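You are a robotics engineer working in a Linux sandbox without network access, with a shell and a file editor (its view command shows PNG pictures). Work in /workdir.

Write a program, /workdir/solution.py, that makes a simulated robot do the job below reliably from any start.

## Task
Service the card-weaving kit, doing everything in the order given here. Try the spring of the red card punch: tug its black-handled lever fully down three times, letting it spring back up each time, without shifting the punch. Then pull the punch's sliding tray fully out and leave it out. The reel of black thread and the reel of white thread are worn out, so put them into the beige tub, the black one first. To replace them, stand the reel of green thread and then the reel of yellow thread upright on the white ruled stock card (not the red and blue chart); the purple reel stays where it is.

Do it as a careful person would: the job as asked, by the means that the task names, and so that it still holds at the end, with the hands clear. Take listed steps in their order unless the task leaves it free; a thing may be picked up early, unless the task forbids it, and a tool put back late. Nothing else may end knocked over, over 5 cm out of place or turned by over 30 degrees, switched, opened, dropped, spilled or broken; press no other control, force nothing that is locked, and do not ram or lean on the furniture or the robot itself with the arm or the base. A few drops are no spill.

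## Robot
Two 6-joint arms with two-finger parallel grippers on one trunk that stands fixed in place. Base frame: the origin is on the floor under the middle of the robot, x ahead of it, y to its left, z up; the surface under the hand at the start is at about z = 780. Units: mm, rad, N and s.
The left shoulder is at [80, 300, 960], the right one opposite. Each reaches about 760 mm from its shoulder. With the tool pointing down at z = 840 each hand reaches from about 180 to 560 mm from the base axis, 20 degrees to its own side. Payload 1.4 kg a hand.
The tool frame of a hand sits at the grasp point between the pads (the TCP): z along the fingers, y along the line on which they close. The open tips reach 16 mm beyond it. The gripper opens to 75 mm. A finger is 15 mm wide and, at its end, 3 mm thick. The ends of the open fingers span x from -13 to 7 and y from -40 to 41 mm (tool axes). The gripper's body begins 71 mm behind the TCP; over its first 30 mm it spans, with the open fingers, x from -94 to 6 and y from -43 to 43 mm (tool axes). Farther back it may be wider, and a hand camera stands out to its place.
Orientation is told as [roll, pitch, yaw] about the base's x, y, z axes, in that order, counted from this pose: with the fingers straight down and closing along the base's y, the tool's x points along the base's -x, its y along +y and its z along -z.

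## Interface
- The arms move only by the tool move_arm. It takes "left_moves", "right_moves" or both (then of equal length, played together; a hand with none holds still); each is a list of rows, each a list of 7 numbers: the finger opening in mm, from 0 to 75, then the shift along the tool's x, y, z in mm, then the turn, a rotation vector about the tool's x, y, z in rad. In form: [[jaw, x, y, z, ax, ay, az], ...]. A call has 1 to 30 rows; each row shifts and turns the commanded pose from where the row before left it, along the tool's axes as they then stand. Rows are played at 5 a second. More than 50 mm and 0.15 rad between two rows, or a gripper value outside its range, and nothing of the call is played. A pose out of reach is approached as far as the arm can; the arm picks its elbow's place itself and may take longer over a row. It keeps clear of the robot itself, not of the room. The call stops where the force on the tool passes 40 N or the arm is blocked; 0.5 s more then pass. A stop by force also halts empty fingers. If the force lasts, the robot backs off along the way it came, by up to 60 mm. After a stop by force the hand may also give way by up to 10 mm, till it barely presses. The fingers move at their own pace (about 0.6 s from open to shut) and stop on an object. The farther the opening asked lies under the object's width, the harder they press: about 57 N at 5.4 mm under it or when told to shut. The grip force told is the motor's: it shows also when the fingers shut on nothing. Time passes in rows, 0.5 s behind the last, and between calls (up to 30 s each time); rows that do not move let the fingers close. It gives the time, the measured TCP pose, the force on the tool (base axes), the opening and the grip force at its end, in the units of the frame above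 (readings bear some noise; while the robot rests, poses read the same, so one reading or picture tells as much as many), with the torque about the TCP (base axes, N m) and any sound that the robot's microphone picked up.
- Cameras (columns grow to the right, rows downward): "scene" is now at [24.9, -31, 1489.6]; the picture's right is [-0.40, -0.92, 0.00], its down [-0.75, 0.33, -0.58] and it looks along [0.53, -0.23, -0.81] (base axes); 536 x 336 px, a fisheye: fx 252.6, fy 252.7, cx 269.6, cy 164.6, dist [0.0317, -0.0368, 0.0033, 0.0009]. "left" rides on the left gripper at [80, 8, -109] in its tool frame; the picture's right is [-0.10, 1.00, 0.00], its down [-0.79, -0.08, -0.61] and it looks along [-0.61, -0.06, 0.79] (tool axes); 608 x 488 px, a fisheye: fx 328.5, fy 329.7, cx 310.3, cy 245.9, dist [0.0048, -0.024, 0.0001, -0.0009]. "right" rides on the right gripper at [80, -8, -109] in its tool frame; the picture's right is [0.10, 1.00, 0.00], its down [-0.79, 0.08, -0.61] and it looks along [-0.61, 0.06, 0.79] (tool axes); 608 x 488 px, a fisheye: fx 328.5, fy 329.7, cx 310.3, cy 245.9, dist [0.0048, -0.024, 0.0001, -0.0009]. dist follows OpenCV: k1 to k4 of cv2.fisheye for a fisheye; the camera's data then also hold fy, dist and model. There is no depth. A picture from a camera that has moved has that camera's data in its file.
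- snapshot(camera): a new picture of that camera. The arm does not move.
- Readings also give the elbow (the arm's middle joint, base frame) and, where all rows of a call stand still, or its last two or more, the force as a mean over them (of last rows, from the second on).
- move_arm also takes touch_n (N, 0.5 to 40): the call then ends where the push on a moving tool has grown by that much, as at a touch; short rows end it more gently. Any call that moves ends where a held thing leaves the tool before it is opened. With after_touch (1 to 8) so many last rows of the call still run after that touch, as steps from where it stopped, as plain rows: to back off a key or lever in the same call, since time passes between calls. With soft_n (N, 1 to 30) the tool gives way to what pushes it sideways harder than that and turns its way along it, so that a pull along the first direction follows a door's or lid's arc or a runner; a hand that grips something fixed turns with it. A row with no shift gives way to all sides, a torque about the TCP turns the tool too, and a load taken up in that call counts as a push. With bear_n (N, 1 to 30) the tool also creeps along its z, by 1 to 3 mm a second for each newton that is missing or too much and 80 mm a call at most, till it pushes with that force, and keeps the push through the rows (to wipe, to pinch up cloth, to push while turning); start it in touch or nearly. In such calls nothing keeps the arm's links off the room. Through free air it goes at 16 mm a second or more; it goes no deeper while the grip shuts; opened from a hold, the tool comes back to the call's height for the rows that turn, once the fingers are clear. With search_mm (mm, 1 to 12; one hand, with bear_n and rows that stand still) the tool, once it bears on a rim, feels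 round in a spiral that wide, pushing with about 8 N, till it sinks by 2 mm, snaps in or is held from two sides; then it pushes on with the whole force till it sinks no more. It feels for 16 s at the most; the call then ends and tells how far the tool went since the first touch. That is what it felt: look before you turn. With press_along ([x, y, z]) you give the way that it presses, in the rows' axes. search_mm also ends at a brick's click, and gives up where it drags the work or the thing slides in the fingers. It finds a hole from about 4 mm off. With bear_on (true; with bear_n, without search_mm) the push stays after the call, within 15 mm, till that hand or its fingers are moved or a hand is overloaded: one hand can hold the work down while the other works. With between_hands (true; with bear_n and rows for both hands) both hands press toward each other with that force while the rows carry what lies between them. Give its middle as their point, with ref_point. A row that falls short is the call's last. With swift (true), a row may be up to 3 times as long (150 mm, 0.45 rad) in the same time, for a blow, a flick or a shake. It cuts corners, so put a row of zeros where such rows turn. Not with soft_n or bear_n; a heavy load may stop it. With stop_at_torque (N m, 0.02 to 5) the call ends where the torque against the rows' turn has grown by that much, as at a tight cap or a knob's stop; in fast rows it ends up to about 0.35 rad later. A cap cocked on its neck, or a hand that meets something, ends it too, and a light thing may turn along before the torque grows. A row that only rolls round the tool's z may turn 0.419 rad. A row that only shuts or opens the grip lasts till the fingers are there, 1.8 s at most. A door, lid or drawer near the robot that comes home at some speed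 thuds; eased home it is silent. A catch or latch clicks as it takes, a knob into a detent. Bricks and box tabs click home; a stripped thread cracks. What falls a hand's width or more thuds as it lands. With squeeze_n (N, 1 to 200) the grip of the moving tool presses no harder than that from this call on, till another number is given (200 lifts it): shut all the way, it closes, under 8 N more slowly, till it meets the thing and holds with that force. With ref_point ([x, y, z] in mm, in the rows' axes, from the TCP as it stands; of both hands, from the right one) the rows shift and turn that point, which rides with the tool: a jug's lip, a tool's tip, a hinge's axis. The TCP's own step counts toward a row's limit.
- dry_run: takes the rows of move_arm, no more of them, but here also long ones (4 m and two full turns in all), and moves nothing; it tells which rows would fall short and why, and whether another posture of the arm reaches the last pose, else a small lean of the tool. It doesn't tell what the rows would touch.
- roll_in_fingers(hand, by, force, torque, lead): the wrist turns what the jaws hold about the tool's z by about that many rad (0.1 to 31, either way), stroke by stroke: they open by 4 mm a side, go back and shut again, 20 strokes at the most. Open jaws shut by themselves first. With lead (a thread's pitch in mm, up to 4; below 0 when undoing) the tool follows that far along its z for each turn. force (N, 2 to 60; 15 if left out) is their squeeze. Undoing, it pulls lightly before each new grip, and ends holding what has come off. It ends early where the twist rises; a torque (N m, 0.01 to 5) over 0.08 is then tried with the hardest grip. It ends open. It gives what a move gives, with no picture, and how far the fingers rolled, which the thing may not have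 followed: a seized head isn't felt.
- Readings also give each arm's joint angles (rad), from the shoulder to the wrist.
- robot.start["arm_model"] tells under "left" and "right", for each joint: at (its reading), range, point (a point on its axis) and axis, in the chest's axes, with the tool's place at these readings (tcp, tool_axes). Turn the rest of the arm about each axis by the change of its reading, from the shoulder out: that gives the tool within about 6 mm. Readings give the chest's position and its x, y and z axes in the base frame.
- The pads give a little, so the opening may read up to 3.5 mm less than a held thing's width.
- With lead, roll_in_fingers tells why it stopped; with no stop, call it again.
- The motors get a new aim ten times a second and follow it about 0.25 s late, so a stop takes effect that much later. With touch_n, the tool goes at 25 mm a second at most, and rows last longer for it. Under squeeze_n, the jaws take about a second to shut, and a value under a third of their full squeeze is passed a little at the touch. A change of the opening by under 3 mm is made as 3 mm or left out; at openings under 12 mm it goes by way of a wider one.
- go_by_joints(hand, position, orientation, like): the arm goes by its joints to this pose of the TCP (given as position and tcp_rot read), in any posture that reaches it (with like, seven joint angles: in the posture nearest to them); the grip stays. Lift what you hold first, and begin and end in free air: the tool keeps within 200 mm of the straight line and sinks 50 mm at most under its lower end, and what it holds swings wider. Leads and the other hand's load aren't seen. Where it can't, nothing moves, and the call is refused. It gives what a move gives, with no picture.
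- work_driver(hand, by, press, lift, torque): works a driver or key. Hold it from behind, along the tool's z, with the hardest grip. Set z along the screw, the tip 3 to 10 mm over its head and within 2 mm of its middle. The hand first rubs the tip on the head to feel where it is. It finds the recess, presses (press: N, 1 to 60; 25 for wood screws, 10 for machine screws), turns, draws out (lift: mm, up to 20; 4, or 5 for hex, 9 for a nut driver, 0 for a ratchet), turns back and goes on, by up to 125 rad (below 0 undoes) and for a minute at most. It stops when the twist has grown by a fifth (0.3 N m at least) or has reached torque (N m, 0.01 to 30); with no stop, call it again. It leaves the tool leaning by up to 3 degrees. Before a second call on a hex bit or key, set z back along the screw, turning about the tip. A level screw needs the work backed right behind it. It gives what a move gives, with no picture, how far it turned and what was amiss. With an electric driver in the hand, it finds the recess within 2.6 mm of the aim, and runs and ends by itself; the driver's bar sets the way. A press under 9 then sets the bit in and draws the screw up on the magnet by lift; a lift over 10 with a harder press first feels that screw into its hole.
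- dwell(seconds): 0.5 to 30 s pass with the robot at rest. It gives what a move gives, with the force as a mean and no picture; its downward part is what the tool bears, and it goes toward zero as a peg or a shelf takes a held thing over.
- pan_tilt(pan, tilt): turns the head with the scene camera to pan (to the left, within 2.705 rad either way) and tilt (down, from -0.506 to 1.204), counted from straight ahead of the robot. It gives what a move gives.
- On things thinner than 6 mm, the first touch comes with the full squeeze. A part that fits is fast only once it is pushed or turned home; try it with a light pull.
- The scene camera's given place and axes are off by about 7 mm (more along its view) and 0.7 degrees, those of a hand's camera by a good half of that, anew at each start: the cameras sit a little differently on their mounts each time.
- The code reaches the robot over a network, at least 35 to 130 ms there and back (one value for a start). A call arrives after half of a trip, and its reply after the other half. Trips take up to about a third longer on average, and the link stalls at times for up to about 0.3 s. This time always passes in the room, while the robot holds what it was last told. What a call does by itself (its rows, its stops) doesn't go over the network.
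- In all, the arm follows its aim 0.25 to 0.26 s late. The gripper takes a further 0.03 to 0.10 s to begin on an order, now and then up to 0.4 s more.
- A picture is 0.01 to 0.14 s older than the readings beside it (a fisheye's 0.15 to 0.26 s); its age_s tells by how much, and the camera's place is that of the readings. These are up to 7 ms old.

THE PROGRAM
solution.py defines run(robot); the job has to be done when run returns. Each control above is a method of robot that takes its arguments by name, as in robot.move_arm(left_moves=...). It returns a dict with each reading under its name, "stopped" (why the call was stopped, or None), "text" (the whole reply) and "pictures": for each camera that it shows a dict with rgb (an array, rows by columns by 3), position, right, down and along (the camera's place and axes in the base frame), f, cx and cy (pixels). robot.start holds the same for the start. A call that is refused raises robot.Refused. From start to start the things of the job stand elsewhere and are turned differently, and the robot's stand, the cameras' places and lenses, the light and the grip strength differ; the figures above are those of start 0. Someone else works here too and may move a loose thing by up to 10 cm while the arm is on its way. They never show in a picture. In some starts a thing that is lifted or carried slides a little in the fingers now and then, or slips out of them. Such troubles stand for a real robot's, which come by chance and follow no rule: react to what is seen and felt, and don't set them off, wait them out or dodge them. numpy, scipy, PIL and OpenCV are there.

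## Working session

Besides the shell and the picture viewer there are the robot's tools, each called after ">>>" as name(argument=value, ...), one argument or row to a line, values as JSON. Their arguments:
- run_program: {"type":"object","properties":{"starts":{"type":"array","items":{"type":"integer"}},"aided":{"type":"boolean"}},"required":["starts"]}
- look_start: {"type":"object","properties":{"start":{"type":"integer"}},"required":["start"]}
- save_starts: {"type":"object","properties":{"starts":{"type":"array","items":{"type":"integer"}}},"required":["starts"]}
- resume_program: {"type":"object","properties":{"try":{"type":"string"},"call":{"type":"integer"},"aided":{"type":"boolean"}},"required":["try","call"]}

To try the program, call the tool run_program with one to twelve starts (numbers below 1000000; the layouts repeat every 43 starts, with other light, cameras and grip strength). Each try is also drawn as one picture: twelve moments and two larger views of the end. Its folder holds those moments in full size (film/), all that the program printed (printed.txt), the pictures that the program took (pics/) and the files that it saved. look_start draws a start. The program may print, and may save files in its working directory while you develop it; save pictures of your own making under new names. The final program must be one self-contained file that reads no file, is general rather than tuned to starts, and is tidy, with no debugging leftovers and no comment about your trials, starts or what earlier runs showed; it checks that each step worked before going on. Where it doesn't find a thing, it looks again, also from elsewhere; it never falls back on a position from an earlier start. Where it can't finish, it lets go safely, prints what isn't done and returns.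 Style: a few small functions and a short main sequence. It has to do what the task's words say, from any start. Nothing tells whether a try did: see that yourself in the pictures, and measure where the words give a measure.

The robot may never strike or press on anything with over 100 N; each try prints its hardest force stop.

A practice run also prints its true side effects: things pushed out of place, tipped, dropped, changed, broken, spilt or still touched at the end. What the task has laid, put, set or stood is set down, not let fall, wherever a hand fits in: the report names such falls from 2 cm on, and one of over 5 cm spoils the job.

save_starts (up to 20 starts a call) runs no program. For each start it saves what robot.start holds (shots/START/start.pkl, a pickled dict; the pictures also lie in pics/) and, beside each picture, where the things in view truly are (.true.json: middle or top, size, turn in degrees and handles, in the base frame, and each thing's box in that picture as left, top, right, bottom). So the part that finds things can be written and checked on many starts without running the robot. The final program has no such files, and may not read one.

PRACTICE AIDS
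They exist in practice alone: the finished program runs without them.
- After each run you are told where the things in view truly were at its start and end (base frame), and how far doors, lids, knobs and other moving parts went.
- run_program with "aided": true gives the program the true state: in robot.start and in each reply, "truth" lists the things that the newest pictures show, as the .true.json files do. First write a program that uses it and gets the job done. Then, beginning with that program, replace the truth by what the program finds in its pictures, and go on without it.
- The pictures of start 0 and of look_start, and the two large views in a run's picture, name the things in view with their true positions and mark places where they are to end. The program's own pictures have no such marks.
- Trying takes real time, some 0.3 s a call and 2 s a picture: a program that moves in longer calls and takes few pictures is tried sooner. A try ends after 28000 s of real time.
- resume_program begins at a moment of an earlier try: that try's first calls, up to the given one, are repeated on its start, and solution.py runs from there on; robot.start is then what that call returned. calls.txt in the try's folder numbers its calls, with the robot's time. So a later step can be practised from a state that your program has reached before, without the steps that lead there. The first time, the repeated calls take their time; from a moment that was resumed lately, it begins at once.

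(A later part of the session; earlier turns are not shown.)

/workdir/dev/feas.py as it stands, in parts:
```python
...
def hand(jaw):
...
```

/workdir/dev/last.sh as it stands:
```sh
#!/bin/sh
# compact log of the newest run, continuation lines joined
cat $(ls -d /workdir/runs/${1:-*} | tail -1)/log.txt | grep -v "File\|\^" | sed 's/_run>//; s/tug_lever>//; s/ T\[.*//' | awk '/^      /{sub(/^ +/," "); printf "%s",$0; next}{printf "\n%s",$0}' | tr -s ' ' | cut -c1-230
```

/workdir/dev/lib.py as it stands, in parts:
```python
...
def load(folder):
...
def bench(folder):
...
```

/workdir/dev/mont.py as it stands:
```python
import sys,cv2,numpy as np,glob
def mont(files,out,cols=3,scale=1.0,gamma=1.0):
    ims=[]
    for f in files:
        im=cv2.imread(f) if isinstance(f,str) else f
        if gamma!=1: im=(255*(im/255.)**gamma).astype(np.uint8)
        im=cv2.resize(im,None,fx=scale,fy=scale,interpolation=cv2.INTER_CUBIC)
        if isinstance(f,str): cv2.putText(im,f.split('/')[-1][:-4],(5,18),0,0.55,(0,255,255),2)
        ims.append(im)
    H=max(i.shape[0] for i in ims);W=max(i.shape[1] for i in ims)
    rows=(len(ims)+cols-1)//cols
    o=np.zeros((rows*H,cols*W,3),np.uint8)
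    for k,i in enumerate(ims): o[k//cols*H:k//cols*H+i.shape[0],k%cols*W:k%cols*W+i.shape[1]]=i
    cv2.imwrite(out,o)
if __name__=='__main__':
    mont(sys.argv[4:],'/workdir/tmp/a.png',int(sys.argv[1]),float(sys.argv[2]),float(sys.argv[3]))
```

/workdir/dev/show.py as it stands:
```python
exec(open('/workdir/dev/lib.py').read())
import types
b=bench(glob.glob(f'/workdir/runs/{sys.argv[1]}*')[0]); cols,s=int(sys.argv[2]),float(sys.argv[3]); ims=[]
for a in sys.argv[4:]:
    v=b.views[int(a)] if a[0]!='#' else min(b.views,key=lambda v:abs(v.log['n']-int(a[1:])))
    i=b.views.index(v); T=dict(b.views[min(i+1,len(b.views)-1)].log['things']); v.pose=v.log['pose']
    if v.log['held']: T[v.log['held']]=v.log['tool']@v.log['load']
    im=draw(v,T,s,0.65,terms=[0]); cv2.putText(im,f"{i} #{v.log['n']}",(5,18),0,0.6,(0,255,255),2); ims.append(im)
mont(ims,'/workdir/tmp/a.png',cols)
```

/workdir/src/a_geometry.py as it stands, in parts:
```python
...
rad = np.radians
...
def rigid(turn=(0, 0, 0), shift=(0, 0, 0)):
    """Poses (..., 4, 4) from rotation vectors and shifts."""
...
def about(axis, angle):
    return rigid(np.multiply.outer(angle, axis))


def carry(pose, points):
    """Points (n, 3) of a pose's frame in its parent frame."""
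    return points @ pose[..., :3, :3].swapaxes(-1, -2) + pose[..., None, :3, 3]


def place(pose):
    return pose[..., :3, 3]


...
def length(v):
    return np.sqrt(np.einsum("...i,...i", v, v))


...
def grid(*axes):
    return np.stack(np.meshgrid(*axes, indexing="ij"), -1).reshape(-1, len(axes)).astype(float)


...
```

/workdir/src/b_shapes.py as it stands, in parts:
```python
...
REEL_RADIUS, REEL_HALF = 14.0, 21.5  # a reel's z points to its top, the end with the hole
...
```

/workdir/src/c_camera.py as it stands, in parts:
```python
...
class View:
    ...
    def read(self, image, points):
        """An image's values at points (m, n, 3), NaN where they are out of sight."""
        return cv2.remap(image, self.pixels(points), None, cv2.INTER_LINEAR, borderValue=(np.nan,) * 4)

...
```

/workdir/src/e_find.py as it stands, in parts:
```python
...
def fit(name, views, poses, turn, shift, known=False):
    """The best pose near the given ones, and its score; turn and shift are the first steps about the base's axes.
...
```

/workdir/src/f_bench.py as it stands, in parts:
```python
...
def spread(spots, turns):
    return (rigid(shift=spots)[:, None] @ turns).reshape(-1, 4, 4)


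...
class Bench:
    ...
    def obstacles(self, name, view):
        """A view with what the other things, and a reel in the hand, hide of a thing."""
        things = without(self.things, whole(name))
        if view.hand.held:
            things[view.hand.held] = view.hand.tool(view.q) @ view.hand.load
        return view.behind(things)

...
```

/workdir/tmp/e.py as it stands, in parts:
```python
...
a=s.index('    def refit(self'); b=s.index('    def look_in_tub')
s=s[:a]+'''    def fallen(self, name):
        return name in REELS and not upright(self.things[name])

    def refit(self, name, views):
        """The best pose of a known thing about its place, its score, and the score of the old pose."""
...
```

>>> run_program(
  starts=[71,72,74,75],
  aided=true,
)

```text
start 71: the program ran to its end; ended at 886 s after 470 calls; force stops 0; side effects: none; picture: runs/057_start71/film.png
truly, at the start (base frame, mm): card punch lever middle [667.0, 260.0, 932.0], turned to -0.0 degrees (shut 0.0, open 36.0); card punch tray middle [659.0, 260.0, 801.0], slid to 0.0 (shut 0.0, open 120.0); thread spool middle [590.0, 46.0, 805.0], turned -90.0 degrees; waste tub middle [604.0, -243.0, 828.0], turned -139.0 degrees; thread spool middle [590.0, 14.0, 805.0], turned -90.0 degrees; thread spool middle [384.0, 297.0, 801.0], turned -126.0 degrees; pasteboard stock card middle [452.0, 19.0, 780.0], turned -77.0 degrees; thread spool middle [510.0, -115.0, 801.0], turned -132.0 degrees; thread spool middle [480.0, -270.0, 801.0], turned -90.0 degrees; card punch middle [630.0, 260.0, 827.0], turned -90.0 degrees; sponge middle [600.0, 500.0, 796.0]; card punch ram middle [729.0, 260.0, 839.0], slid to -0.0 (shut 0.0, open 10.0); bead dish middle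 [590.0, 30.0, 796.0], turned -90.0 degrees; ink pad middle [470.0, 650.0, 788.0], turned -90.0 degrees; bead box lid middle [771.0, -277.0, 805.0], turned to -0.0 degrees (shut 0.0, open 170.0); red bead box middle [771.0, -280.0, 792.0], turned -91.0 degrees
truly, at the end (base frame, mm): card punch lever middle [667.0, 260.0, 932.0], turned to -0.0 degrees (shut 0.0, open 36.0); card punch tray middle [539.0, 260.0, 801.0], slid to 120.0 (shut 0.0, open 120.0); waste tub middle [604.0, -238.0, 828.0], turned -137.0 degrees; thread spool middle [384.0, 297.0, 801.0], turned -126.0 degrees; pasteboard stock card middle [452.0, 19.0, 780.0], turned -77.0 degrees; thread spool middle [510.0, -115.0, 801.0], turned -132.0 degrees; thread spool middle [480.0, -270.0, 801.0], turned -90.0 degrees; ink pad middle [470.0, 650.0, 788.0], turned -90.0 degrees; blue card blank middle [560.0, 260.0, 800.0], turned -90.0 degrees; sponge middle [600.0, 500.0, 796.0]; card punch middle [630.0, 260.0, 827.0], turned -90.0 degrees
truly, parts that move: card punch lever turns from 0 (shut) to 36 (open) degrees: -0 at the start, -0 to 29.4 on the way, -0 at the end; card punch tray slides from 0 (shut) to 120 (open) mm: 0 at the start, 0 to 120 on the way, 120 at the end; card punch ram slides from 0 (shut) to 10 (open) mm: -0 at the start, -0 to 8 on the way, -0 at the end; bead box lid turns from 0 (shut) to 170 (open) degrees: -0 at the start, -0 to -0 on the way, -0 at the end; bead scale tare button slides from 0 (shut) to 2 (open) mm: -0 at the start, -0 to -0 on the way, -0 at the end
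emulated slip of black
emulated slip of white
the white reel was missed
the white reel was missed
the white reel was missed
the white reel was missed
the white reel was missed
Stopped: the white reel was missed. Not done: the white reel into the tub, the green reel onto the card, the yellow reel onto the card, seeing that the green reel still stands there.
calls 470 pictures 72 cpu 121 MB 628

start 72: the program ran to its end; ended at 1832 s after 892 calls; force stops 0; side effects: reel green tipped; reel yellow tipped; reel yellow on the floor; reel yellow was dropped, not set down; picture: runs/057_start72/film.png
truly, at the start (base frame, mm): card punch lever middle [667.0, 110.0, 932.0], turned to -0.0 degrees (shut 0.0, open 36.0); card punch tray middle [659.0, 110.0, 801.0], slid to 0.0 (shut 0.0, open 120.0); thread spool middle [590.0, -104.0, 805.0], turned -90.0 degrees; waste tub middle [596.0, -386.0, 828.0], turned 47.0 degrees; thread spool middle [590.0, -136.0, 805.0], turned -90.0 degrees; thread spool middle [443.0, -40.0, 801.0], turned 167.0 degrees; pasteboard stock card middle [434.0, -157.0, 780.0], turned 175.0 degrees; thread spool middle [405.0, -299.0, 801.0], turned 123.0 degrees; thread spool middle [480.0, -420.0, 801.0], turned -90.0 degrees; sponge middle [600.0, 350.0, 796.0]; ink pad middle [470.0, 500.0, 788.0], turned -90.0 degrees; bead dish middle [590.0, -120.0, 796.0], turned -90.0 degrees; rubber stamp middle [630.0, 520.0, 819.0], turned -90.0 degrees; card punch middle [630.0, 110.0, 827.0], turned -90.0 degrees; threading chart middle [733.0, -230.0, 780.0], its own corners [[677.0, -140.0, 780.0], [671.0, -315.0, 780.0], [789.0, -320.0, 780.0], [795.0, -144.0, 780.0]], 100% lying open; green card blank middle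 [740.0, 425.0, 780.0], turned -95.0 degrees
truly, at the end (base frame, mm): card punch lever middle [667.0, 110.0, 932.0], turned to -0.0 degrees (shut 0.0, open 36.0); card punch tray middle [539.0, 110.0, 801.0], slid to 120.0 (shut 0.0, open 120.0); waste tub middle [603.0, -385.0, 828.0], turned 48.0 degrees; thread spool middle [626.0, -392.0, 798.0], turned 103.0 degrees; thread spool middle [401.0, -155.0, 802.0], turned -113.0 degrees; pasteboard stock card middle [434.0, -157.0, 780.0], turned 175.0 degrees; thread spool middle [561.0, -622.0, 14.0], turned -159.0 degrees; thread spool middle [480.0, -420.0, 801.0], turned -90.0 degrees; ink pad middle [470.0, 500.0, 788.0], turned -90.0 degrees; sponge middle [600.0, 350.0, 796.0]; rubber stamp middle [630.0, 520.0, 819.0], turned -90.0 degrees; blue card blank middle [560.0, 110.0, 800.0], turned -90.0 degrees
truly, parts that move: card punch lever turns from 0 (shut) to 36 (open) degrees: -0 at the start, -0 to 29.4 on the way, -0 at the end; card punch tray slides from 0 (shut) to 120 (open) mm: 0 at the start, 0 to 120 on the way, 120 at the end; card punch ram slides from 0 (shut) to 10 (open) mm: -0 at the start, -0 to 8 on the way, -0 at the end; bead box lid turns from 0 (shut) to 170 (open) degrees: -0 at the start, -0 to -0 on the way, -0 at the end
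emulated slip of black
emulated slip of white
emulated slip of green
emulated slip of yellow
the yellow reel is nowhere to be seen
the yellow reel is nowhere to be seen
the yellow reel is nowhere to be seen
the yellow reel is nowhere to be seen
the yellow reel is nowhere to be seen
Stopped: the yellow reel is nowhere to be seen. Not done: the yellow reel onto the card, seeing that the green reel still stands there.
calls 892 pictures 206 cpu 578 MB 1126

start 74: the program ran to its end; ended at 722 s after 387 calls; force stops 0; side effects: none; picture: runs/057_start74/film.png
truly, at the start (base frame, mm): card punch lever middle [667.0, 110.0, 932.0], turned to -0.0 degrees (shut 0.0, open 36.0); card punch tray middle [659.0, 110.0, 801.0], slid to 0.0 (shut 0.0, open 120.0); thread spool middle [590.0, -104.0, 805.0], turned -90.0 degrees; waste tub middle [585.0, -315.0, 828.0], turned -76.0 degrees; thread spool middle [590.0, -136.0, 805.0], turned -90.0 degrees; thread spool middle [519.0, -30.0, 801.0], turned -34.0 degrees; pasteboard stock card middle [418.0, -107.0, 780.0], turned -107.0 degrees; thread spool middle [402.0, -301.0, 801.0], turned -56.0 degrees; thread spool middle [480.0, -420.0, 801.0], turned -90.0 degrees; sponge middle [600.0, 350.0, 796.0]; ink pad middle [470.0, 500.0, 788.0], turned -90.0 degrees; bead dish middle [590.0, -120.0, 796.0], turned -90.0 degrees; rubber stamp middle [630.0, 520.0, 819.0], turned -90.0 degrees; card punch middle [630.0, 110.0, 827.0], turned -90.0 degrees; threading chart middle [733.0, -230.0, 780.0], its own corners [[677.0, -140.0, 780.0], [671.0, -315.0, 780.0], [789.0, -320.0, 780.0], [795.0, -144.0, 780.0]], 100% lying open; green card blank middle [740.0, 425.0, 780.0], turned -95.0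 degrees
truly, at the end (base frame, mm): card punch lever middle [667.0, 110.0, 932.0], turned to -0.0 degrees (shut 0.0, open 36.0); card punch tray middle [539.0, 110.0, 801.0], slid to 120.0 (shut 0.0, open 120.0); waste tub middle [585.0, -315.0, 828.0], turned -76.0 degrees; thread spool middle [591.0, -102.0, 808.0], turned -20.0 degrees; thread spool middle [519.0, -30.0, 801.0], turned -34.0 degrees; pasteboard stock card middle [418.0, -107.0, 780.0], turned -107.0 degrees; thread spool middle [402.0, -301.0, 801.0], turned -56.0 degrees; thread spool middle [480.0, -420.0, 801.0], turned -90.0 degrees; ink pad middle [470.0, 500.0, 788.0], turned -90.0 degrees; sponge middle [600.0, 350.0, 796.0]; rubber stamp middle [630.0, 520.0, 819.0], turned -90.0 degrees; blue card blank middle [560.0, 110.0, 800.0], turned -90.0 degrees
truly, parts that move: card punch lever turns from 0 (shut) to 36 (open) degrees: -0 at the start, -0 to 29.4 on the way, -0 at the end; card punch tray slides from 0 (shut) to 120 (open) mm: 0 at the start, 0 to 120 on the way, 120 at the end; card punch ram slides from 0 (shut) to 10 (open) mm: -0 at the start, -0 to 8 on the way, -0 at the end; bead box lid turns from 0 (shut) to 170 (open) degrees: -0 at the start, -0 to -0 on the way, -0 at the end
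emulated slip of black
emulated slip of white
the white reel was missed
the white reel was missed
the white reel was missed
the white reel was missed
the white reel was missed
Stopped: the white reel was missed. Not done: the white reel into the tub, the green reel onto the card, the yellow reel onto the card, seeing that the green reel still stands there.
calls 387 pictures 55 cpu 79 MB 458

start 75: the program ran to its end; ended at 1919 s after 932 calls; force stops 0; side effects: reel green on the floor; reel green was dropped, not set down; picture: runs/057_start75/film.png
truly, at the start (base frame, mm): card punch lever middle [667.0, 110.0, 932.0], turned to -0.0 degrees (shut 0.0, open 36.0); card punch tray middle [659.0, 110.0, 801.0], slid to 0.0 (shut 0.0, open 120.0); thread spool middle [590.0, -104.0, 805.0], turned -90.0 degrees; waste tub middle [519.0, -263.0, 828.0], turned 95.0 degrees; thread spool middle [590.0, -136.0, 805.0], turned -90.0 degrees; thread spool middle [411.0, 1.0, 801.0], turned -73.0 degrees; pasteboard stock card middle [442.0, -112.0, 780.0], turned 40.0 degrees; thread spool middle [419.0, -345.0, 801.0], turned 0.0 degrees; thread spool middle [480.0, -420.0, 801.0], turned -90.0 degrees; sponge middle [600.0, 350.0, 796.0]; ink pad middle [470.0, 500.0, 788.0], turned -90.0 degrees; bead dish middle [590.0, -120.0, 796.0], turned -90.0 degrees; rubber stamp middle [630.0, 520.0, 819.0], turned -90.0 degrees; card punch middle [630.0, 110.0, 827.0], turned -90.0 degrees; threading chart middle [733.0, -230.0, 780.0], its own corners [[677.0, -140.0, 780.0], [671.0, -315.0, 780.0], [789.0, -320.0, 780.0], [795.0, -144.0, 780.0]], 100% lying open; green card blank middle [740.0, 425.0, 780.0], turned -95.0 degrees
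truly, at the end (base frame, mm): card punch lever middle [667.0, 110.0, 932.0], turned to -0.0 degrees (shut 0.0, open 36.0); card punch tray middle [539.0, 110.0, 801.0], slid to 120.0 (shut 0.0, open 120.0); thread spool middle [434.0, -267.0, 805.0], turned 80.0 degrees; waste tub middle [451.0, -248.0, 828.0], turned 94.0 degrees; thread spool middle [447.0, -225.0, 798.0], turned 149.0 degrees; pasteboard stock card middle [440.0, -112.0, 780.0], turned 40.0 degrees; thread spool middle [419.0, -345.0, 801.0], turned 0.0 degrees; thread spool middle [480.0, -420.0, 801.0], turned -90.0 degrees; ink pad middle [470.0, 500.0, 788.0], turned -90.0 degrees; sponge middle [600.0, 350.0, 796.0]; rubber stamp middle [630.0, 520.0, 819.0], turned -90.0 degrees; blue card blank middle [560.0, 110.0, 800.0], turned -90.0 degrees
truly, parts that move: card punch lever turns from 0 (shut) to 36 (open) degrees: -0 at the start, -0 to 29.4 on the way, -0 at the end; card punch tray slides from 0 (shut) to 120 (open) mm: 0 at the start, 0 to 120 on the way, 120 at the end; card punch ram slides from 0 (shut) to 10 (open) mm: -0 at the start, -0 to 8 on the way, -0 at the end; bead box lid turns from 0 (shut) to 170 (open) degrees: -0 at the start, -0 to -0 on the way, -0 at the end
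emulated slip of black
emulated slip of white
emulated slip of green
the green reel is not where it was put
the green reel is nowhere to be seen
the green reel is nowhere to be seen
the green reel is nowhere to be seen
the green reel is nowhere to be seen
Stopped: the green reel is nowhere to be seen. Not done: the green reel onto the card, the yellow reel onto the card, seeing that the green reel still stands there.
calls 932 pictures 218 cpu 591 MB 1178
```

```bash
cd /workdir && for s in 71 74; do dev/last.sh "057_start$s" | awk '/DROP white/{p=1} p' | grep -v "fit known punch\|fit tub\|fit dish\|yellow\|purple\|green\|fit card\|withdraw\| view " | sed 's/>_drop//; s/move_reel>//' | cut -c1-140 | head -42; echo; done
```

```text
== DROP white
#250 448s put>set_down>follow>steer r n6 [ 608.2 -225. 926.2] y43 t40 l0 F[0. 0.7 1.4] w26.8 g16.0 in hand [-2.2 -4.3 -1.8] tilt 10/10 foot 
#251 449s put>set_down>follow>steer r n3 [ 608. -225.8 924.2] y43 t40 l0 F[ 1.9 -0.7 2. ] w43.8 g0.0 |heard: thud MOVED waste tub [0. 5. 0.]
#252 453s put>set_down>follow>steer r n4 [ 607.9 -225.4 923. ] y43 t40 l0 F[-0.6 -0.4 1.4] w0.0 g10.4 in hand [73.5 5.4 65. ] tilt 57/10 foo
#254 457s recover>let_go>grip r n5 [ 607.9 -225.4 923. ] y43 t40 l0 F[-2.6 0. -0.1] w45.8 g0.1
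#260 469s arrived>inspect>view_point>travel r n11 [ 518.7 -245.7 988.9] y-6 t21 l1 F[ 2. -0.5 0.2] w45.8 g0.1
#262 picture 37 right arrived>inspect>refresh>look>view
 fit known black v1 n350 [ 598.7 -277.2 805.5] yaw0 up1.00 s0.38 moved [ 22.9 -44.4 7.5] 0.1s
 fit fallen black v1 n4550 [ 591.3 -279.3 805.5] yaw-7 up-1.00 s0.48 moved [ 15.5 -46.6 7.5] 0.0s
 fit fallen black v1 n1 [ 596.6 -285.1 811.5] yaw4 up-0.96 s0.54 moved [ 20.8 -52.4 13.5] 0.0s
 fit known white v1 n382 [ 599.4 -229.6 805.5] yaw0 up1.00 s0.45 moved [-11.8 -13.4 0. ] 0.0s
 fit fallen white v1 n4966 [ 613.7 -255.7 798. ] yaw136 up0.00 s0.45 moved [ 2.4 -39.5 -7.5] 0.1s
 fit fallen white v1 n1 [ 607.5 -255. 805.6] yaw-82 up-0.19 s0.48 moved [ -3.8 -38.8 0.1] 0.0s
 fit known white v1 n382 [ 599.4 -229.6 805.5] yaw0 up1.00 s0.45 moved [-11.8 -13.4 0. ] 0.0s
 fit fallen white v1 n4966 [ 613.7 -255.7 798. ] yaw136 up0.00 s0.45 moved [ 2.4 -39.5 -7.5] 0.1s
 fit fallen white v1 n1 [ 607.5 -255. 805.6] yaw-82 up-0.19 s0.48 moved [ -3.8 -38.8 0.1] 0.0s
#263 476s arrived>peer>travel r n16 [ 632.3 -161.5 967.9] y81 t2 l-32 F[-6.7 -3.5 -1.2] w45.8 g0.1
#265 picture 38 right arrived>peer>look>view
 fit known white v1 n382 [ 591. -241.9 805.5] yaw0 up1.00 s0.52 moved [-20.2 -25.7 0. ] 0.0s
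 fit fallen white v1 n4966 [ 604.7 -268.7 798. ] yaw93 up0.00 s0.50 moved [ -6.5 -52.5 -7.5] 0.1s
 fit fallen white v1 n1 [ 597.1 -269.9 793.1] yaw-150 up-0.04 s0.55 moved [-14.1 -53.7 -12.4] 0.0s
 peer white False
#266 481s arrived>inspect>view_point>travel r n15 [ 548. -230.9 964.9] y2 t21 l1 F[11.2 1.8 3.5] w45.8 g0.1
#268 picture 39 right arrived>inspect>refresh>look>view
 fit known white v1 n1 [ 604.1 -221.6 805.5] yaw0 up1.00 s0.51 moved [-7.1 -5.4 0. ] 0.0s
 fit white v1 n3937 [ 691.2 -153.4 801.5] yaw0 up1.00 s0.50 moved [79.9 62.8 -4. ] 0.2s
 fit fallen white v1 n51181 [ 616.7 -331.4 794. ] yaw14 up0.00 s0.48 moved [ 5.4 -115.2 -11.5] 0.2s
 fit fallen white v1 n1 [ 612.8 -331.1 800.6] yaw-172 up-0.04 s0.55 moved [ 1.5 -114.9 -4.9] 0.0s
#269 486s arrived>inspect>view_point>travel r n8 [ 563.2 -278.5 965. ] y47 t27 l-1 F[3.8 0.4 1.7] w45.8 g0.1
#271 picture 40 right arrived>inspect>refresh>look>view
 fit known white v1 n1 [ 590.9 -221.6 805.5] yaw0 up1.00 s0.55 moved [-20.3 -5.4 0. ] 0.0s
 fit white v1 n3937 [671.9 -86.9 801.5] yaw0 up1.00 s0.46 moved [ 60.6 129.3 -4. ] 0.2s
 fit fallen white v1 n51181 [ 615.1 -248.5 798. ] yaw117 up0.00 s0.57 moved [ 3.8 -32.3 -7.5] 0.2s
 fit fallen white v1 n1 [ 614.3 -248.9 803.6] yaw52 up0.14 s0.60 moved [ 3.1 -32.7 -1.9] 0.0s
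 fit white v2 n3937 [ 669.9 -104.6 801.5] yaw0 up1.00 s0.52 moved [ 58.7 111.6 -4. ] 0.1s
 fit fallen white v2 n51181 [ 624. -237.9 798. ] yaw138 up0.00 s0.49 moved [ 12.8 -21.7 -7.5] 0.3s
 fit fallen white v2 n1 [ 622.8 -236. 796.2] yaw171 up0.18 s0.49 moved [ 11.5 -19.8 -9.3] 0.1s
#272 491s arrived>inspect>view_point>travel r n8 [ 548. -229.6 963.8] y2 t21 l1 F[11. 2.1 2.9] w45.8 g0.0
#274 picture 41 right arrived>inspect>refresh>look>view
 fit known white v1 n1 [ 603.4 -220.7 805.5] yaw0 up1.00 s0.49 moved [-7.8 -4.5 0. ] 0.0s
 fit white v1 n3937 [ 689.2 -151.9 801.5] yaw0 up1.00 s0.53 moved [78. 64.3 -4. ] 0.2s
 fit fallen white v1 n51181 [ 616.8 -331. 794. ] yaw14 up0.00 s0.51 moved [ 5.5 -114.8 -11.5] 0.2s

== DROP white
#241 441s put>approach>travel r n14 [ 581.5 -247.3 984. ] y16 t30 l-18 F[-2.6 0.6 -2.3] w26.5 g15.9 in hand [-6. 4.8 1.4] tilt 20/19 foot 93
#242 442s put>approach>travel r n3 [ 581.8 -246. 985. ] y16 t30 l-18 F[ 1.4 -0.1 -0.8] w44.5 g0.2 in hand [131.2 -10.6 131.7] tilt 90/20 foo
#243 446s put>approach>travel r n4 [ 581.8 -246. 986. ] y16 t31 l-18 F[ 0.5 -0.8 -1.2] w0.0 g1.6 in hand [131.9 -10.2 132.3] tilt 90/20 foot
#245 450s recover>let_go>grip r n5 [ 582.1 -245.9 986.7] y16 t31 l-18 F[ 0.1 0.9 -0.9] w46.0 g0.1
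#251 462s arrived>inspect>view_point>travel r n11 [ 506.4 -267.9 978.1] y-34 t19 l-1 F[ 3.7 -0.1 1.4] w46.0 g0.1
#253 picture 36 right arrived>inspect>refresh>look>view
 fit known black v1 n517 [ 556.9 -345.6 805.5] yaw0 up1.00 s0.39 moved [-14.1 -21.2 7.5] 0.1s
 fit fallen black v1 n6721 [ 568.7 -320.2 798. ] yaw164 up0.00 s0.56 moved [-2.3 4.2 0. ] 0.1s
 fit fallen black v1 n1 [ 563.8 -317.8 807.7] yaw152 up0.45 s0.61 moved [-7.2 6.6 9.7] 0.0s
 fit known white v1 n1 [ 593.8 -242.9 801.5] yaw0 up1.00 s0.30 moved [-1.6 4.5 0. ] 0.0s
 fit white v1 n4110 [ 687.6 -177.1 801.5] yaw0 up1.00 s0.54 moved [92.2 70.3 0. ] 0.1s
 fit fallen white v1 n53430 [ 510.7 -219.8 794. ] yaw5 up0.00 s0.51 moved [-84.6 27.6 -7.5] 0.2s
 fit fallen white v1 n1 [ 510.4 -218.6 792.7] yaw136 up-0.17 s0.54 moved [-84.9 28.8 -8.8] 0.0s
#254 466s arrived>inspect>view_point>travel r n5 [ 516.5 -233.5 942.6] y-19 t24 l-1 F[2.6 0.1 0.8] w46.0 g0.0
#256 picture 37 right arrived>inspect>refresh>look>view
 fit known white v1 n1 [ 596.2 -236.1 801.5] yaw0 up1.00 s0.31 moved [ 0.8 11.3 0. ] 0.0s
 fit white v1 n4110 [ 673.2 -258.2 801.5] yaw0 up1.00 s0.61 moved [ 77.8 -10.8 0. ] 0.1s
 fit fallen white v1 n53430 [ 477.1 -169.9 794. ] yaw90 up0.00 s0.61 moved [-118.3 77.5 -7.5] 0.2s
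 fit fallen white v1 n1 [ 477.7 -168.4 797.1] yaw-54 up-0.25 s0.64 moved [-117.7 79. -4.4] 0.0s
#257 470s arrived>inspect>view_point>travel r n3 [ 516.3 -235.8 942. ] y-19 t24 l-1 F[4.7 1.4 0.3] w46.0 g0.0
#259 picture 38 right arrived>inspect>refresh>look>view
 fit known white v1 n1 [ 596.7 -236.9 801.5] yaw0 up1.00 s0.32 moved [ 1.4 10.5 0. ] 0.0s
 fit white v1 n4110 [ 673.1 -258.4 801.5] yaw0 up1.00 s0.60 moved [ 77.8 -11. 0. ] 0.1s
 fit fallen white v1 n53430 [ 477.2 -170. 794. ] yaw90 up0.00 s0.60 moved [-118.2 77.4 -7.5] 0.2s
 fit fallen white v1 n1 [ 477.3 -170. 794. ] yaw-58 up-0.02 s0.61 moved [-118.1 77.4 -7.5] 0.0s
 fit white v2 n4110 [ 675.3 -179.4 801.5] yaw0 up1.00 s0.64 moved [80. 68. 0.] 0.1s
 fit fallen white v2 n53430 [ 622. -147.6 798. ] yaw31 up0.00 s0.46 moved [26.6 99.9 -3.5] 0.3s
 fit fallen white v2 n1 [ 620.1 -153.9 794.6] yaw-90 up-0.03 s0.55 moved [24.8 93.6 -6.9] 0.1s
 plan_pick ['white', 'tub'] right [ 663.1 -179.3 868.1] y-1 t40 l0 .. [ 668.1 -180.7 816.1] y-1 t40 l0 .. [ 668.1 -180.7 816.1] y-1 t40 l0 1
#260 476s pick>approach>travel r n7 [ 660. -183.8 867.3] y-2 t39 l-0 F[-11.3 -3.6 -0.1] w46.0 g0.1
#261 477s pick>approach>grip r n5 [ 660.4 -183.7 867.5] y-2 t40 l-0 F[-7.7 -2.7 -0.2] w46.0 g0.0
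#262 479s pick>approach>steer r n5 [ 664.8 -179. 869.2] y-1 t40 l0 F[-8.3 -1.8 -0.8] w46.0 g0.2
#264 picture 39 right pick>approach>refresh>look>view
 fit known white v1 n1 [ 669.4 -182.5 801.5] yaw0 up1.00 s0.66 moved [-6. -3.1 0. ] 0.0s
#265 483s pick>follow>steer r n6 [ 656.6 -180.7 840.7] y-1 t39 l-0 F[5.8 0.3 0.7] w46.0 g0.2
#266 484s pick>follow>steer r n5 [ 657.4 -181.9 843.1] y-1 t39 l-0 F[6.7 0.6 0.2] w46.0 g0.1
#267 486s pick>follow>steer r n5 [ 657.7 -181.4 848. ] y-1 t40 l-0 F[ 2.8 0. -0.7] w46.0 g0.0
#268 488s pick>follow>steer r n6 [ 663.7 -182.3 848.1] y-1 t42 l0 F[4.4 1.7 0.3] w46.0 g0.1
#269 490s pick>follow>steer r n6 [ 661.1 -182.9 840.3] y-1 t41 l0 F[-2.4 0. 1.2] w46.0 g0.0
#270 491s pick>follow>steer r n5 [ 659.6 -184.4 831.2] y-1 t40 l0 F[-6.5 -1.5 -0.5] w46.0 g0.0
#271 493s pick>follow>steer r n6 [ 662.7 -183.8 819.9] y-1 t40 l0 F[-0.4 0.7 1.4] w46.0 g0.0
```

```bash
cd /workdir && python3 dev/show.py 057_start71 3 0.8 '#262' '#265' '#268' && cp tmp/a.png tmp/b.png && python3 dev/show.py 057_start74 3 0.8 '#253' '#259' '#264' && python3 -c "
import cv2,numpy as np
cv2.imwrite('/workdir/tmp/a.png',np.vstack([cv2.imread('/workdir/tmp/b.png'),cv2.imread('/workdir/tmp/a.png')]))"; python3 - <<'E'
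import pickle
for r,ns in (('057_start71',(262,265,268)),('057_start74',(253,259))):
    d=pickle.load(open(f'/workdir/runs/{r}/bench.pkl','rb'))
    for n in ns: print(r,n,[(t['centre'],t.get('tilt')) for t in d['truths'][n] if t['name']=='thread spool'])
E
```

```text
057_start71 262 [([579.0, -236.0, 798.0], 90), ([593.0, -225.0, 807.0], 57), ([384.0, 297.0, 801.0], 0), ([510.0, -115.0, 801.0], 0), ([480.0, -270.0, 801.0], 0)]
057_start71 265 [([579.0, -236.0, 798.0], 90), ([593.0, -225.0, 807.0], 57), ([384.0, 297.0, 801.0], 0), ([510.0, -115.0, 801.0], 0), ([480.0, -270.0, 801.0], 0)]
057_start71 268 [([579.0, -236.0, 798.0], 90), ([593.0, -225.0, 807.0], 57), ([384.0, 297.0, 801.0], 0), ([510.0, -115.0, 801.0], 0), ([480.0, -270.0, 801.0], 0)]
057_start74 253 [([571.0, -323.0, 798.0], 90), ([591.0, -102.0, 808.0], 47), ([519.0, -30.0, 801.0], 0), ([402.0, -301.0, 801.0], 0), ([480.0, -420.0, 801.0], 0)]
057_start74 259 [([571.0, -323.0, 798.0], 90), ([591.0, -102.0, 808.0], 47), ([519.0, -30.0, 801.0], 0), ([402.0, -301.0, 801.0], 0), ([480.0, -420.0, 801.0], 0)]
```

View /workdir/tmp/a.png

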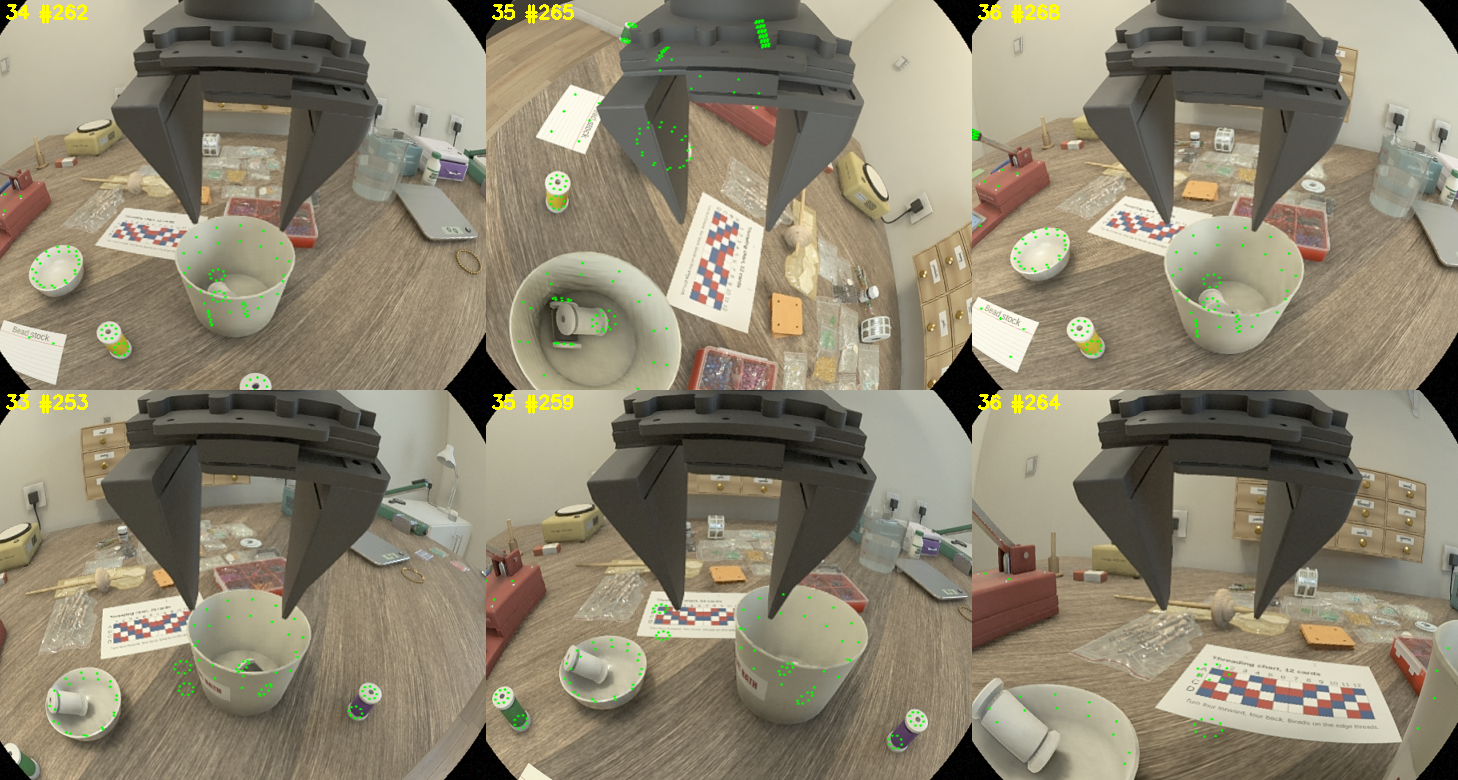

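```bash
cd /workdir && cat dev/slips.py; cat dev/jumps.py; python3 dev/slips.py runs/0[2-5]* 2>&1 | tail -40 | cut -c1-200
```

```text
import sys,re,numpy as np
for f in sys.argv[1:]:
    groups=[];prev=-9
    for l in open(f+'/log.txt'):
        m=re.search(r'^#(\d+).* w(\S+) g(\S+).* in hand \[(.*?)\] tilt (\S+)/(\d+)',l)
        if m:
            if int(m[1])>prev+6: groups.append([])
            prev=int(m[1]); groups[-1].append([*map(float,m[4].split()),float(m[5])-float(m[6]),float(m[2])])
    print(f[5:],' '.join(str(np.round(np.ptp(g,axis=0)).astype(int)) for g in groups))
# replay the updates on stored views; print the jumps and how they compare with the truth
exec(open('/workdir/dev/lib.py').read())
np.set_printoptions(precision=0,suppress=True)
KIND={'punch':'card punch','tub':'waste tub','dish':'bead dish','card':'pasteboard stock card',**dict.fromkeys(REELS,'thread spool')}
for f in sys.argv[1:]:
    b=bench(f); print(f); ns=sorted(b.raw['truths']); n=0
    for i,v in enumerate(b.views):
        T=v.log['things']
        if len(T)<8: continue
        v.pose=v.log['pose']; v.hand.held=v.log['held']; v.hand.load=v.log['load']
        now=[t['now'] for n in ns if n<=v.log['n'] for t in b.raw['truths'][n] if t['name']=='card punch tray']; b.pulled=now[-1] if now else 0
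        truth=b.raw['truths'].get(v.log['n'],[])
        for name in SEARCHES:
            b.things=dict(T)
            if name not in T or not b.in_plain_view(name,v) or name in REELS and b.within('tub',place(T[name])): continue
            b.update(name,v,doubt=0.1); n+=1
            d=place(b.things[name]-T[name])
            if length(d)>5:
                e=lambda p:min([length((place(p)-t['centre'])[:2]) for t in truth if t['name']==KIND[name]],default=-1)
                print(f"  view {i} {name} jump {d} error {e(T[name]):.0f} -> {e(b.things[name]):.0f}")
    print('  updates',n)
039_start20 
040_start20 
041_start12 [5 8 4 2 0] [4 6 4 1 0] [2 2 2 1 0] [2 2 2 1 0]
041_start20 [ 3  8  2 11  0] [2 5 3 1 0] [4 4 2 3 0] [2 3 3 7 0]
044_start19 [3 3 3 2 0] [2 4 4 1 0] [2 2 1 0 0] [2 2 1 1 0]
044_start20 [11  6  5 12  0] [3 3 2 1 0] [3 4 2 1 0] [2 3 3 2 0]
044_start4 [5 4 2 1 0] [4 3 2 1 0] [2 3 2 0 0] [2 2 1 0 0]
047_start44 [4 4 3 1 0] [3 2 2 2 0] [2 3 2 1 0] [2 4 2 1 0]
047_start46 [3 8 3 1 0] [2 5 3 2 0] [2 3 1 1 0] [1 2 1 1 0]
047_start50 [6 3 3 2 0] [5 5 3 1 0] [1 3 2 2 0] [3 2 2 2 0]
048_start43 [7 9 2 2 0] [8 3 2 0 0] [1 5 2 0 0] [1 4 1 1 0]
048_start45 [5 7 4 3 0] [5 5 2 5 0] [3 6 3 2 0] [2 3 1 1 0]
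048_start48 [4 3 3 7 0] [6 7 4 1 0] [4 3 1 2 0] [2 2 1 2 0]
048_start49 [6 5 4 2 0] [ 8  4  3 11  0] [2 2 2 1 0] [3 2 2 2 0]
048_start51 [6 8 1 1 0] [3 4 2 1 0] [2 2 2 3 0] [2 3 2 1 0]
049_start52 [72 54 92 80 40]
049_start53 [74 84 85 55 40]
049_start54 [43 22 43  2 40] [6 7 4 1 0] [20 10 60  1 40] [3 3 2 1 0] [ 3 28 55  1 40] [15  2 52  1 40]
049_start56 [35 14 48  2 40] [7 5 4 2 0] [74 36 88  8 40] [32  3 49  2 40] [2 4 2 1 0] [14  2 51  0 40]
049_start57 [94 46 69 70 40]
050_start52 [111  80  93  52  44] [136  41  92  44  45]
050_start53 [126  58  38  19  44] [ 82 101  74  58  44] [80  4 16 49 44] [3 7 7 6 0] [90  4 29 47 44]
050_start57 [124  49  16  30  44] [ 84  10 141  78  44] [37  4 60 52 44]
050_start58 [ 76  79 109  14  44]
050_start59 [142  44  20  34  44] [71 15 99 19 44] [57 33 59 35 44] [2 4 2 1 0] [84  4 22 48 44]
051_start60 [2 4 2 3 0] [2 6 3 1 0] [3 3 2 1 0]
051_start61 [10  2  9  1  0] [4 4 4 0 0] [2 4 1 1 0] [2 2 4 0 0]
051_start62 [6 2 1 2 0] [4 2 2 1 0] [3 3 3 2 0] [5 4 2 0 0]
051_start63 [4 2 2 1 0] [4 6 1 1 0] [1 3 2 0 0] [2 4 2 0 0]
051_start64 [7 2 3 1 0] [2 4 2 2 0] [5 3 2 1 0] [4 1 1 1 0]
052_start52 [110  43  92  54  44] [115  22  42   3  44] [120  14 180  40  44]
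052_start53 [132  60  39  19  44] [109  36  64 156  44] [106  49  29  45  44] [4 4 2 2 0] [19 53 51 41 44] [1 4 2 1 0]
052_start57 [123  75  22  36  44] [ 33  18 114  12  44] [25 20 64 49 44] [4 4 2 8 0] [102   2  41  44  44] [0 0 0 0 0]
052_start59 [119  69  37  29  43] [ 60  34 104  59  44] [53 26 62 32 44] [1 5 2 3 0] [21 20 56 51 44]
052_start65 [95 88 77 51 44] [99 22 97 12 44] [69  5 23 49 44] [13 10  5  3  0] [16 45 62 49 44] [  2   8   1 175   0] [20  9  4 20  0]
Traceback (most recent call last):
  File "/workdir/dev/slips.py", line 4, in <module>
    for l in open(f+'/log.txt'):
             ~~~~^^^^^^^^^^^^^^
FileNotFoundError: [Errno 2] No such file or directory: 'runs/053_start65/log.txt'
```

```bash
cd /workdir && cat > tmp/t.py <<'E'
exec(open('/workdir/dev/lib.py').read())
def resting(tilts,yaws):
    yaw,tilt=grid(yaws,tilts).T
    return rigid(np.outer(yaw,Z),np.outer(REEL_RADIUS*np.sin(tilt)+REEL_HALF*np.abs(np.cos(tilt)),Z))@about(Y,tilt)
LEAN=resting(rad([25,45,65]),np.arange(16)*np.pi/8)
for run,ns in (('057_start71',(262,265,268,271)),('057_start74',(253,256,259,264))):
    b=bench(f'/workdir/runs/{run}')
    for n in ns:
        v=min(b.views,key=lambda v:abs(v.log['n']-n)); v.pose=v.log['pose']; b.things=dict(v.log['things']); v.hand.held=None
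        views=[b.obstacles('white',v)]
        for ves in ('tub','dish'):
            spots=carry(b.things[ves],grid(*[np.arange(-39,40,3)]*2,[4])); spots=spots[length(spots-place(b.things[ves]))<(39 if ves=='tub' else 30)]
            out=[]
            for pat in ('fallen white','known white'):
                t=time.time(); p,s=fit(pat,views,spread(spots,LEAN),0.12,2); out.append(f"{pat} {place(p).round()} tilt {np.degrees(np.arccos(p[2,2])):.0f} s{s:.2f} {time.time()-t:.1f}s")
            print(run,n,ves,' | '.join(out))
E
python3 tmp/t.py; for s in 72; do dev/last.sh "057_start$s" | awk '/DROP green/{p=1} /DROP yellow/{p=0} p' | grep -v "fit known punch\|fit tub\|fit dish\|yellow\|purple\|fit card\|withdraw\| view " | sed 's/>_drop//; s/move_reel>//' | cut -c1-160 | head -60; echo; done
```

```text
057_start71 262 tub fallen white [ 614. -255.  811.] tilt 36 s0.49 0.2s | known white [ 597. -238.  809.] tilt 45 s0.51 0.1s
057_start71 262 dish fallen white [584.   3. 802.] tilt 38 s0.39 0.1s | known white [576.   3. 809.] tilt 84 s0.46 0.1s
057_start71 265 tub fallen white [ 614. -252.  807.] tilt 59 s0.49 0.2s | known white [ 607. -233.  812.] tilt 73 s0.65 0.1s
057_start71 265 dish fallen white [567.  20. 809.] tilt 25 s0.25 0.1s | known white [623.  24. 808.] tilt 40 s0.28 0.1s
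057_start71 268 tub fallen white [ 614. -268.  807.] tilt 31 s0.46 0.2s | known white [ 600. -240.  810.] tilt 50 s0.52 0.1s
057_start71 268 dish fallen white [564.  17. 805.] tilt 70 s0.41 0.1s | known white [567.  24. 804.] tilt 83 s0.49 0.1s
057_start71 271 tub fallen white [ 608. -248.  807.] tilt 59 s0.60 0.2s | known white [ 592. -232.  810.] tilt 52 s0.74 0.1s
057_start71 271 dish fallen white [580.   2. 805.] tilt 42 s0.38 0.1s | known white [578.   5. 806.] tilt 92 s0.41 0.1s
057_start74 253 tub fallen white [ 602. -320.  811.] tilt 24 s0.51 0.2s | known white [ 598. -323.  810.] tilt 28 s0.46 0.1s
057_start74 253 dish fallen white [ 588. -115.  811.] tilt 27 s0.57 0.1s | known white [ 569. -142.  809.] tilt 11 s0.64 0.1s
057_start74 256 tub fallen white [ 616. -320.  809.] tilt 45 s0.45 0.2s | known white [ 601. -314.  815.] tilt 65 s0.46 0.1s
057_start74 256 dish fallen white [ 587. -104.  810.] tilt 45 s0.70 0.1s | known white [ 581. -141.  814.] tilt 66 s0.64 0.1s
057_start74 259 tub fallen white [ 616. -328.  809.] tilt 51 s0.44 0.2s | known white [ 602. -324.  811.] tilt 55 s0.45 0.1s
057_start74 259 dish fallen white [ 590. -103.  808.] tilt 41 s0.70 0.1s | known white [ 584. -113.  813.] tilt 28 s0.69 0.1s
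057_start74 264 tub fallen white [ 547. -329.  809.] tilt 25 s0.25 0.0s | known white [ 612. -295.  811.] tilt 34 s0.44 0.0s
057_start74 264 dish fallen white [ 591. -112.  809.] tilt 50 s0.77 0.1s | known white [ 593. -100.  807.] tilt 28 s0.76 0.1s
== DROP green
#284 506s put>approach>travel r n4 [416.8 -99.2 867.8] y-4 t15 l0 F[ 5.2 2.8 -0.3] w26.3 g17.8 in hand [ 0.1 2.6 -0.3] tilt 0/0 foot 835
#285 510s put>approach>travel>_drop r n15 [414.4 -97. 881.2] y-17 t19 l-40 F[-3.1 -3.5 0. ] w26.3 g17.7 in hand [-1.1 -2. 2.3] tilt 40/40 foot 844
#286 512s put>approach>travel r n3 [416.1 -99.2 881.1] y-17 t19 l-40 F[0.9 0.5 0.1] w44.0 g0.0 in hand [25. -3.8 93.2] tilt 180/40 foot 781
#287 515s put>approach>travel r n4 [415.7 -98.4 881. ] y-17 t19 l-40 F[ 0.6 -0.8 0.3] w0.0 g30.3 in hand [25.1 -4.6 93.7] tilt 180/40 foot 781
#289 519s recover>let_go>grip r n5 [415.7 -98.4 881. ] y-17 t19 l-40 F[-0.3 -0.7 -0.5] w45.9 g0.1
#295 530s arrived>inspect>view_point>travel r n8 [ 395.4 -170.6 942.7] y-1 t9 l-0 F[2. 1.4 0.8] w45.9 g0.0
#297 picture 42 right arrived>inspect>refresh>look>view
 fit known green v1 n1 [424. -98.5 801.5] yaw0 up1.00 s0.32 moved [1. 5.2 0. ] 0.1s
 fit green v1 n4225 [ 430.2 -161. 801.5] yaw0 up1.00 s0.00 moved [ 7.1 -57.3 0. ] 0.1s
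 fit fallen green v1 n54925 [ 447.3 -166.2 801.5] yaw-12 up-1.00 s0.73 moved [ 24.3 -62.4 0. ] 0.3s
 fit fallen green v1 n1 [ 446.1 -166.7 803.8] yaw-54 up-1.00 s0.75 moved [ 23.1 -63. 2.3] 0.0s
#298 534s arrived>inspect>view_point>travel r n4 [ 385.3 -126.6 966.7] y2 t10 l0 F[-4.4 -4. -2.3] w45.9 g0.1
#300 picture 43 right arrived>inspect>refresh>look>view
 fit known green v1 n1 [ 422.8 -104.4 801.5] yaw0 up1.00 s0.30 moved [-0.1 -0.1 0. ] 0.1s
 fit green v1 n4225 [ 384.3 -181.7 801.5] yaw0 up1.00 s0.00 moved [-38.6 -77.4 0. ] 0.1s
 fit fallen green v1 n54925 [ 445.6 -166.4 801.5] yaw-6 up-1.00 s0.69 moved [ 22.7 -62.1 0. ] 0.3s
 fit fallen green v1 n1 [ 442.7 -167.1 808.2] yaw-13 up-1.00 s0.74 moved [ 19.8 -62.9 6.7] 0.0s
 plan_pick ['green', 'card'] right [ 436.7 -166. 865.7] y0 t15 l0 .. [ 441.6 -167.9 813.7] y1 t15 l0 .. [ 441.6 -167.9 813.7] y1 t15 l0 0.7s
#301 539s pick>approach>travel r n6 [ 438.1 -163.7 870.9] y1 t16 l0 F[-6.6 -2.4 0.4] w45.9 g0.0
#302 541s pick>approach>grip r n5 [ 436.7 -163. 869.7] y1 t16 l0 F[-2.9 -0.1 1.5] w45.9 g0.1
#303 542s pick>approach>steer r n5 [ 436.4 -166. 865.9] y0 t15 l0 F[-3.4 -0.6 0.7] w45.9 g0.1
#305 picture 44 right pick>approach>refresh>look>view
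 fit known green v1 n1 [ 449.7 -157.7 801.5] yaw-6 up1.00 s0.47 moved [4.1 8.7 0. ] 0.1s
 fit green v1 n4172 [ 383.9 -187.6 801.5] yaw0 up1.00 s0.00 moved [-61.8 -21.2 0. ] 0.1s
 fit fallen green v1 n54236 [ 448.6 -165.8 801.5] yaw16 up-1.00 s0.84 moved [3. 0.6 0. ] 0.3s
 fit fallen green v1 n1 [ 446.4 -165.7 802. ] yaw20 up-1.00 s0.85 moved [0.8 0.7 0.5] 0.0s
 plan_pick ['green', 'card'] right [ 439.7 -165.4 865.7] y0 t15 l0 .. [ 444.6 -167.3 813.7] y1 t15 l0 .. [ 444.6 -167.3 813.7] y1 t15 l0 0.7s
#306 547s pick>approach>travel r n4 [ 439.3 -164. 871. ] y0 t16 l0 F[-1.6 0.9 2.9] w45.9 g0.1
#307 549s pick>approach>grip r n5 [ 439.5 -164.8 871. ] y0 t16 l0 F[-2.2 -0.6 1.1] w45.9 g0.2
#308 550s pick>approach>steer r n5 [ 438.7 -165.2 862.7] y0 t14 l0 F[-4.5 -1. -0.7] w45.9 g0.0
#310 picture 45 right pick>approach>refresh>look>view
 fit known green v1 n1 [ 447.5 -158.1 801.5] yaw16 up1.00 s0.45 moved [-1.1 7.7 0. ] 0.1s
 fit green v1 n4238 [ 383.9 -187.2 801.5] yaw0 up1.00 s0.48 moved [-64.7 -21.4 0. ] 0.2s
 fit fallen green v1 n55094 [ 446.5 -165.3 801.5] yaw-9 up-1.00 s0.82 moved [-2.2 0.5 0. ] 0.3s
 fit fallen green v1 n1 [ 444.8 -165.8 803.6] yaw-10 up-1.00 s0.85 moved [-3.8 0. 2.1] 0.0s
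 plan_pick ['green', 'card'] right [ 437.6 -164.9 865.7] y0 t15 l0 .. [ 442.4 -166.8 813.7] y1 t15 l0 .. [ 442.4 -166.8 813.7] y1 t15 l0 0.6s
#311 555s pick>approach>travel r n3 [ 437.4 -164.7 862.7] y0 t14 l-0 F[ 8.1 2.5 -0.8] w45.9 g0.0
#312 557s pick>approach>grip r n5 [ 438. -166.2 862.7] y0 t14 l-0 F[ 3.1 1.8 -0.4] w45.9 g0.0
#313 558s pick>approach>steer r n5 [ 438.2 -165.3 864.3] y0 t15 l0 F[ 3.7 0.9 -0.2] w45.9 g0.0
#315 picture 46 right pick>approach>refresh>look>view
 fit known green v1 n1 [ 449.6 -156.3 801.5] yaw-9 up1.00 s0.46 moved [3.1 9. 0. ] 0.1s
 fit green v1 n4176 [ 384.1 -187.1 801.5] yaw0 up1.00 s0.00 moved [-62.3 -21.8 0. ] 0.1s
 fit fallen green v1 n54288 [ 448.7 -165.5 801.5] yaw-14 up-1.00 s0.84 moved [ 2.2 -0.2 0. ] 0.2s
 fit fallen green v1 n1 [ 447.7 -165.9 801.9] yaw-16 up-1.00 s0.85 moved [ 1.2 -0.6 0.4] 0.0s
#316 563s pick>follow>steer r n6 [ 443.3 -164.4 858.6] y0 t16 l0 F[-1.1 -0.7 1.1] w45.9 g0.0
#317 564s pick>follow>steer r n5 [ 440.1 -165.1 847. ] y1 t15 l-0 F[-1.3 -0.4 0.9] w45.9 g0.0
#318 566s pick>follow>steer r n6 [ 443.4 -165.1 832.2] y1 t15 l-0 F[-0.2 0.2 1.8] w45.9 g0.1
#319 568s pick>follow>steer r n6 [ 444.7 -168.3 815.1] y1 t15 l-0 F[0.2 0.5 1.7] w45.9 g0.0
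#320 570s pick>follow>steer r n5 [ 442.6 -168.6 809.7] y1 t14 l-0 F[-3. 0. 0.5] w45.9 g0.0
#321 571s pick>follow>steer r n5 [ 446. -167. 811.1] y1 t15 l-0 F[0.4 0.4 0.4] w45.9 g0.1
#322 573s pick>follow>steer r n5 [ 445.3 -167.2 811.1] y1 t15 l-0 F[ 1.8 0.4 -0.8] w45.9 g0.2
#323 574s pick>follow>steer r n5 [ 443.9 -167.5 811.7] y1 t14 l-0 F[ 2.2 -0.3 -0.5] w45.9 g0.1
#324 576s pick>follow>steer r n5 [ 443.5 -167.1 812.7] y1 t15 l0 F[ 3.2 0.9 -2.2] w45.9 g0.1
#325 578s pick>grip r n5 [ 443.4 -166.8 813.5] y1 t15 l0 F[ 2.6 1. -1.2] w25.9 g19.2
#326 580s pick>steer r n6 [ 440. -167.6 828.1] y1 t14 l0 F[-0.4 -1.1 -3.1] w25.9 g19.3 in hand [-0.2 0. -0.9] tilt 180/1 foot 795
#327 582s pick>steer r n6 [ 442.1 -164.6 847.7] y1 t15 l0 F[-0.6 -1. -3.4] w25.9 g19.9 in hand [ 1.2 -0.5 -0.6] tilt 180/0 foot 815
#328 584s pick>steer r n6 [ 439.4 -165.3 865.5] y1 t15 l0 F[ 1.3 0.6 -1.7] w25.9 g19.4 in hand [ 1.7 -0.7 -0.9] tilt 179/0 foot 832
#330 picture 47 right pick>look>view
 plan_put ['card'] right [ 392.1 -155.5 865.5] y-4 t15 l0 .. [ 401.9 -155.6 813.5] y-3 t15 l0 .. [ 401.9 -155.6 813.5] y-3 t15 l0 0.2s
```

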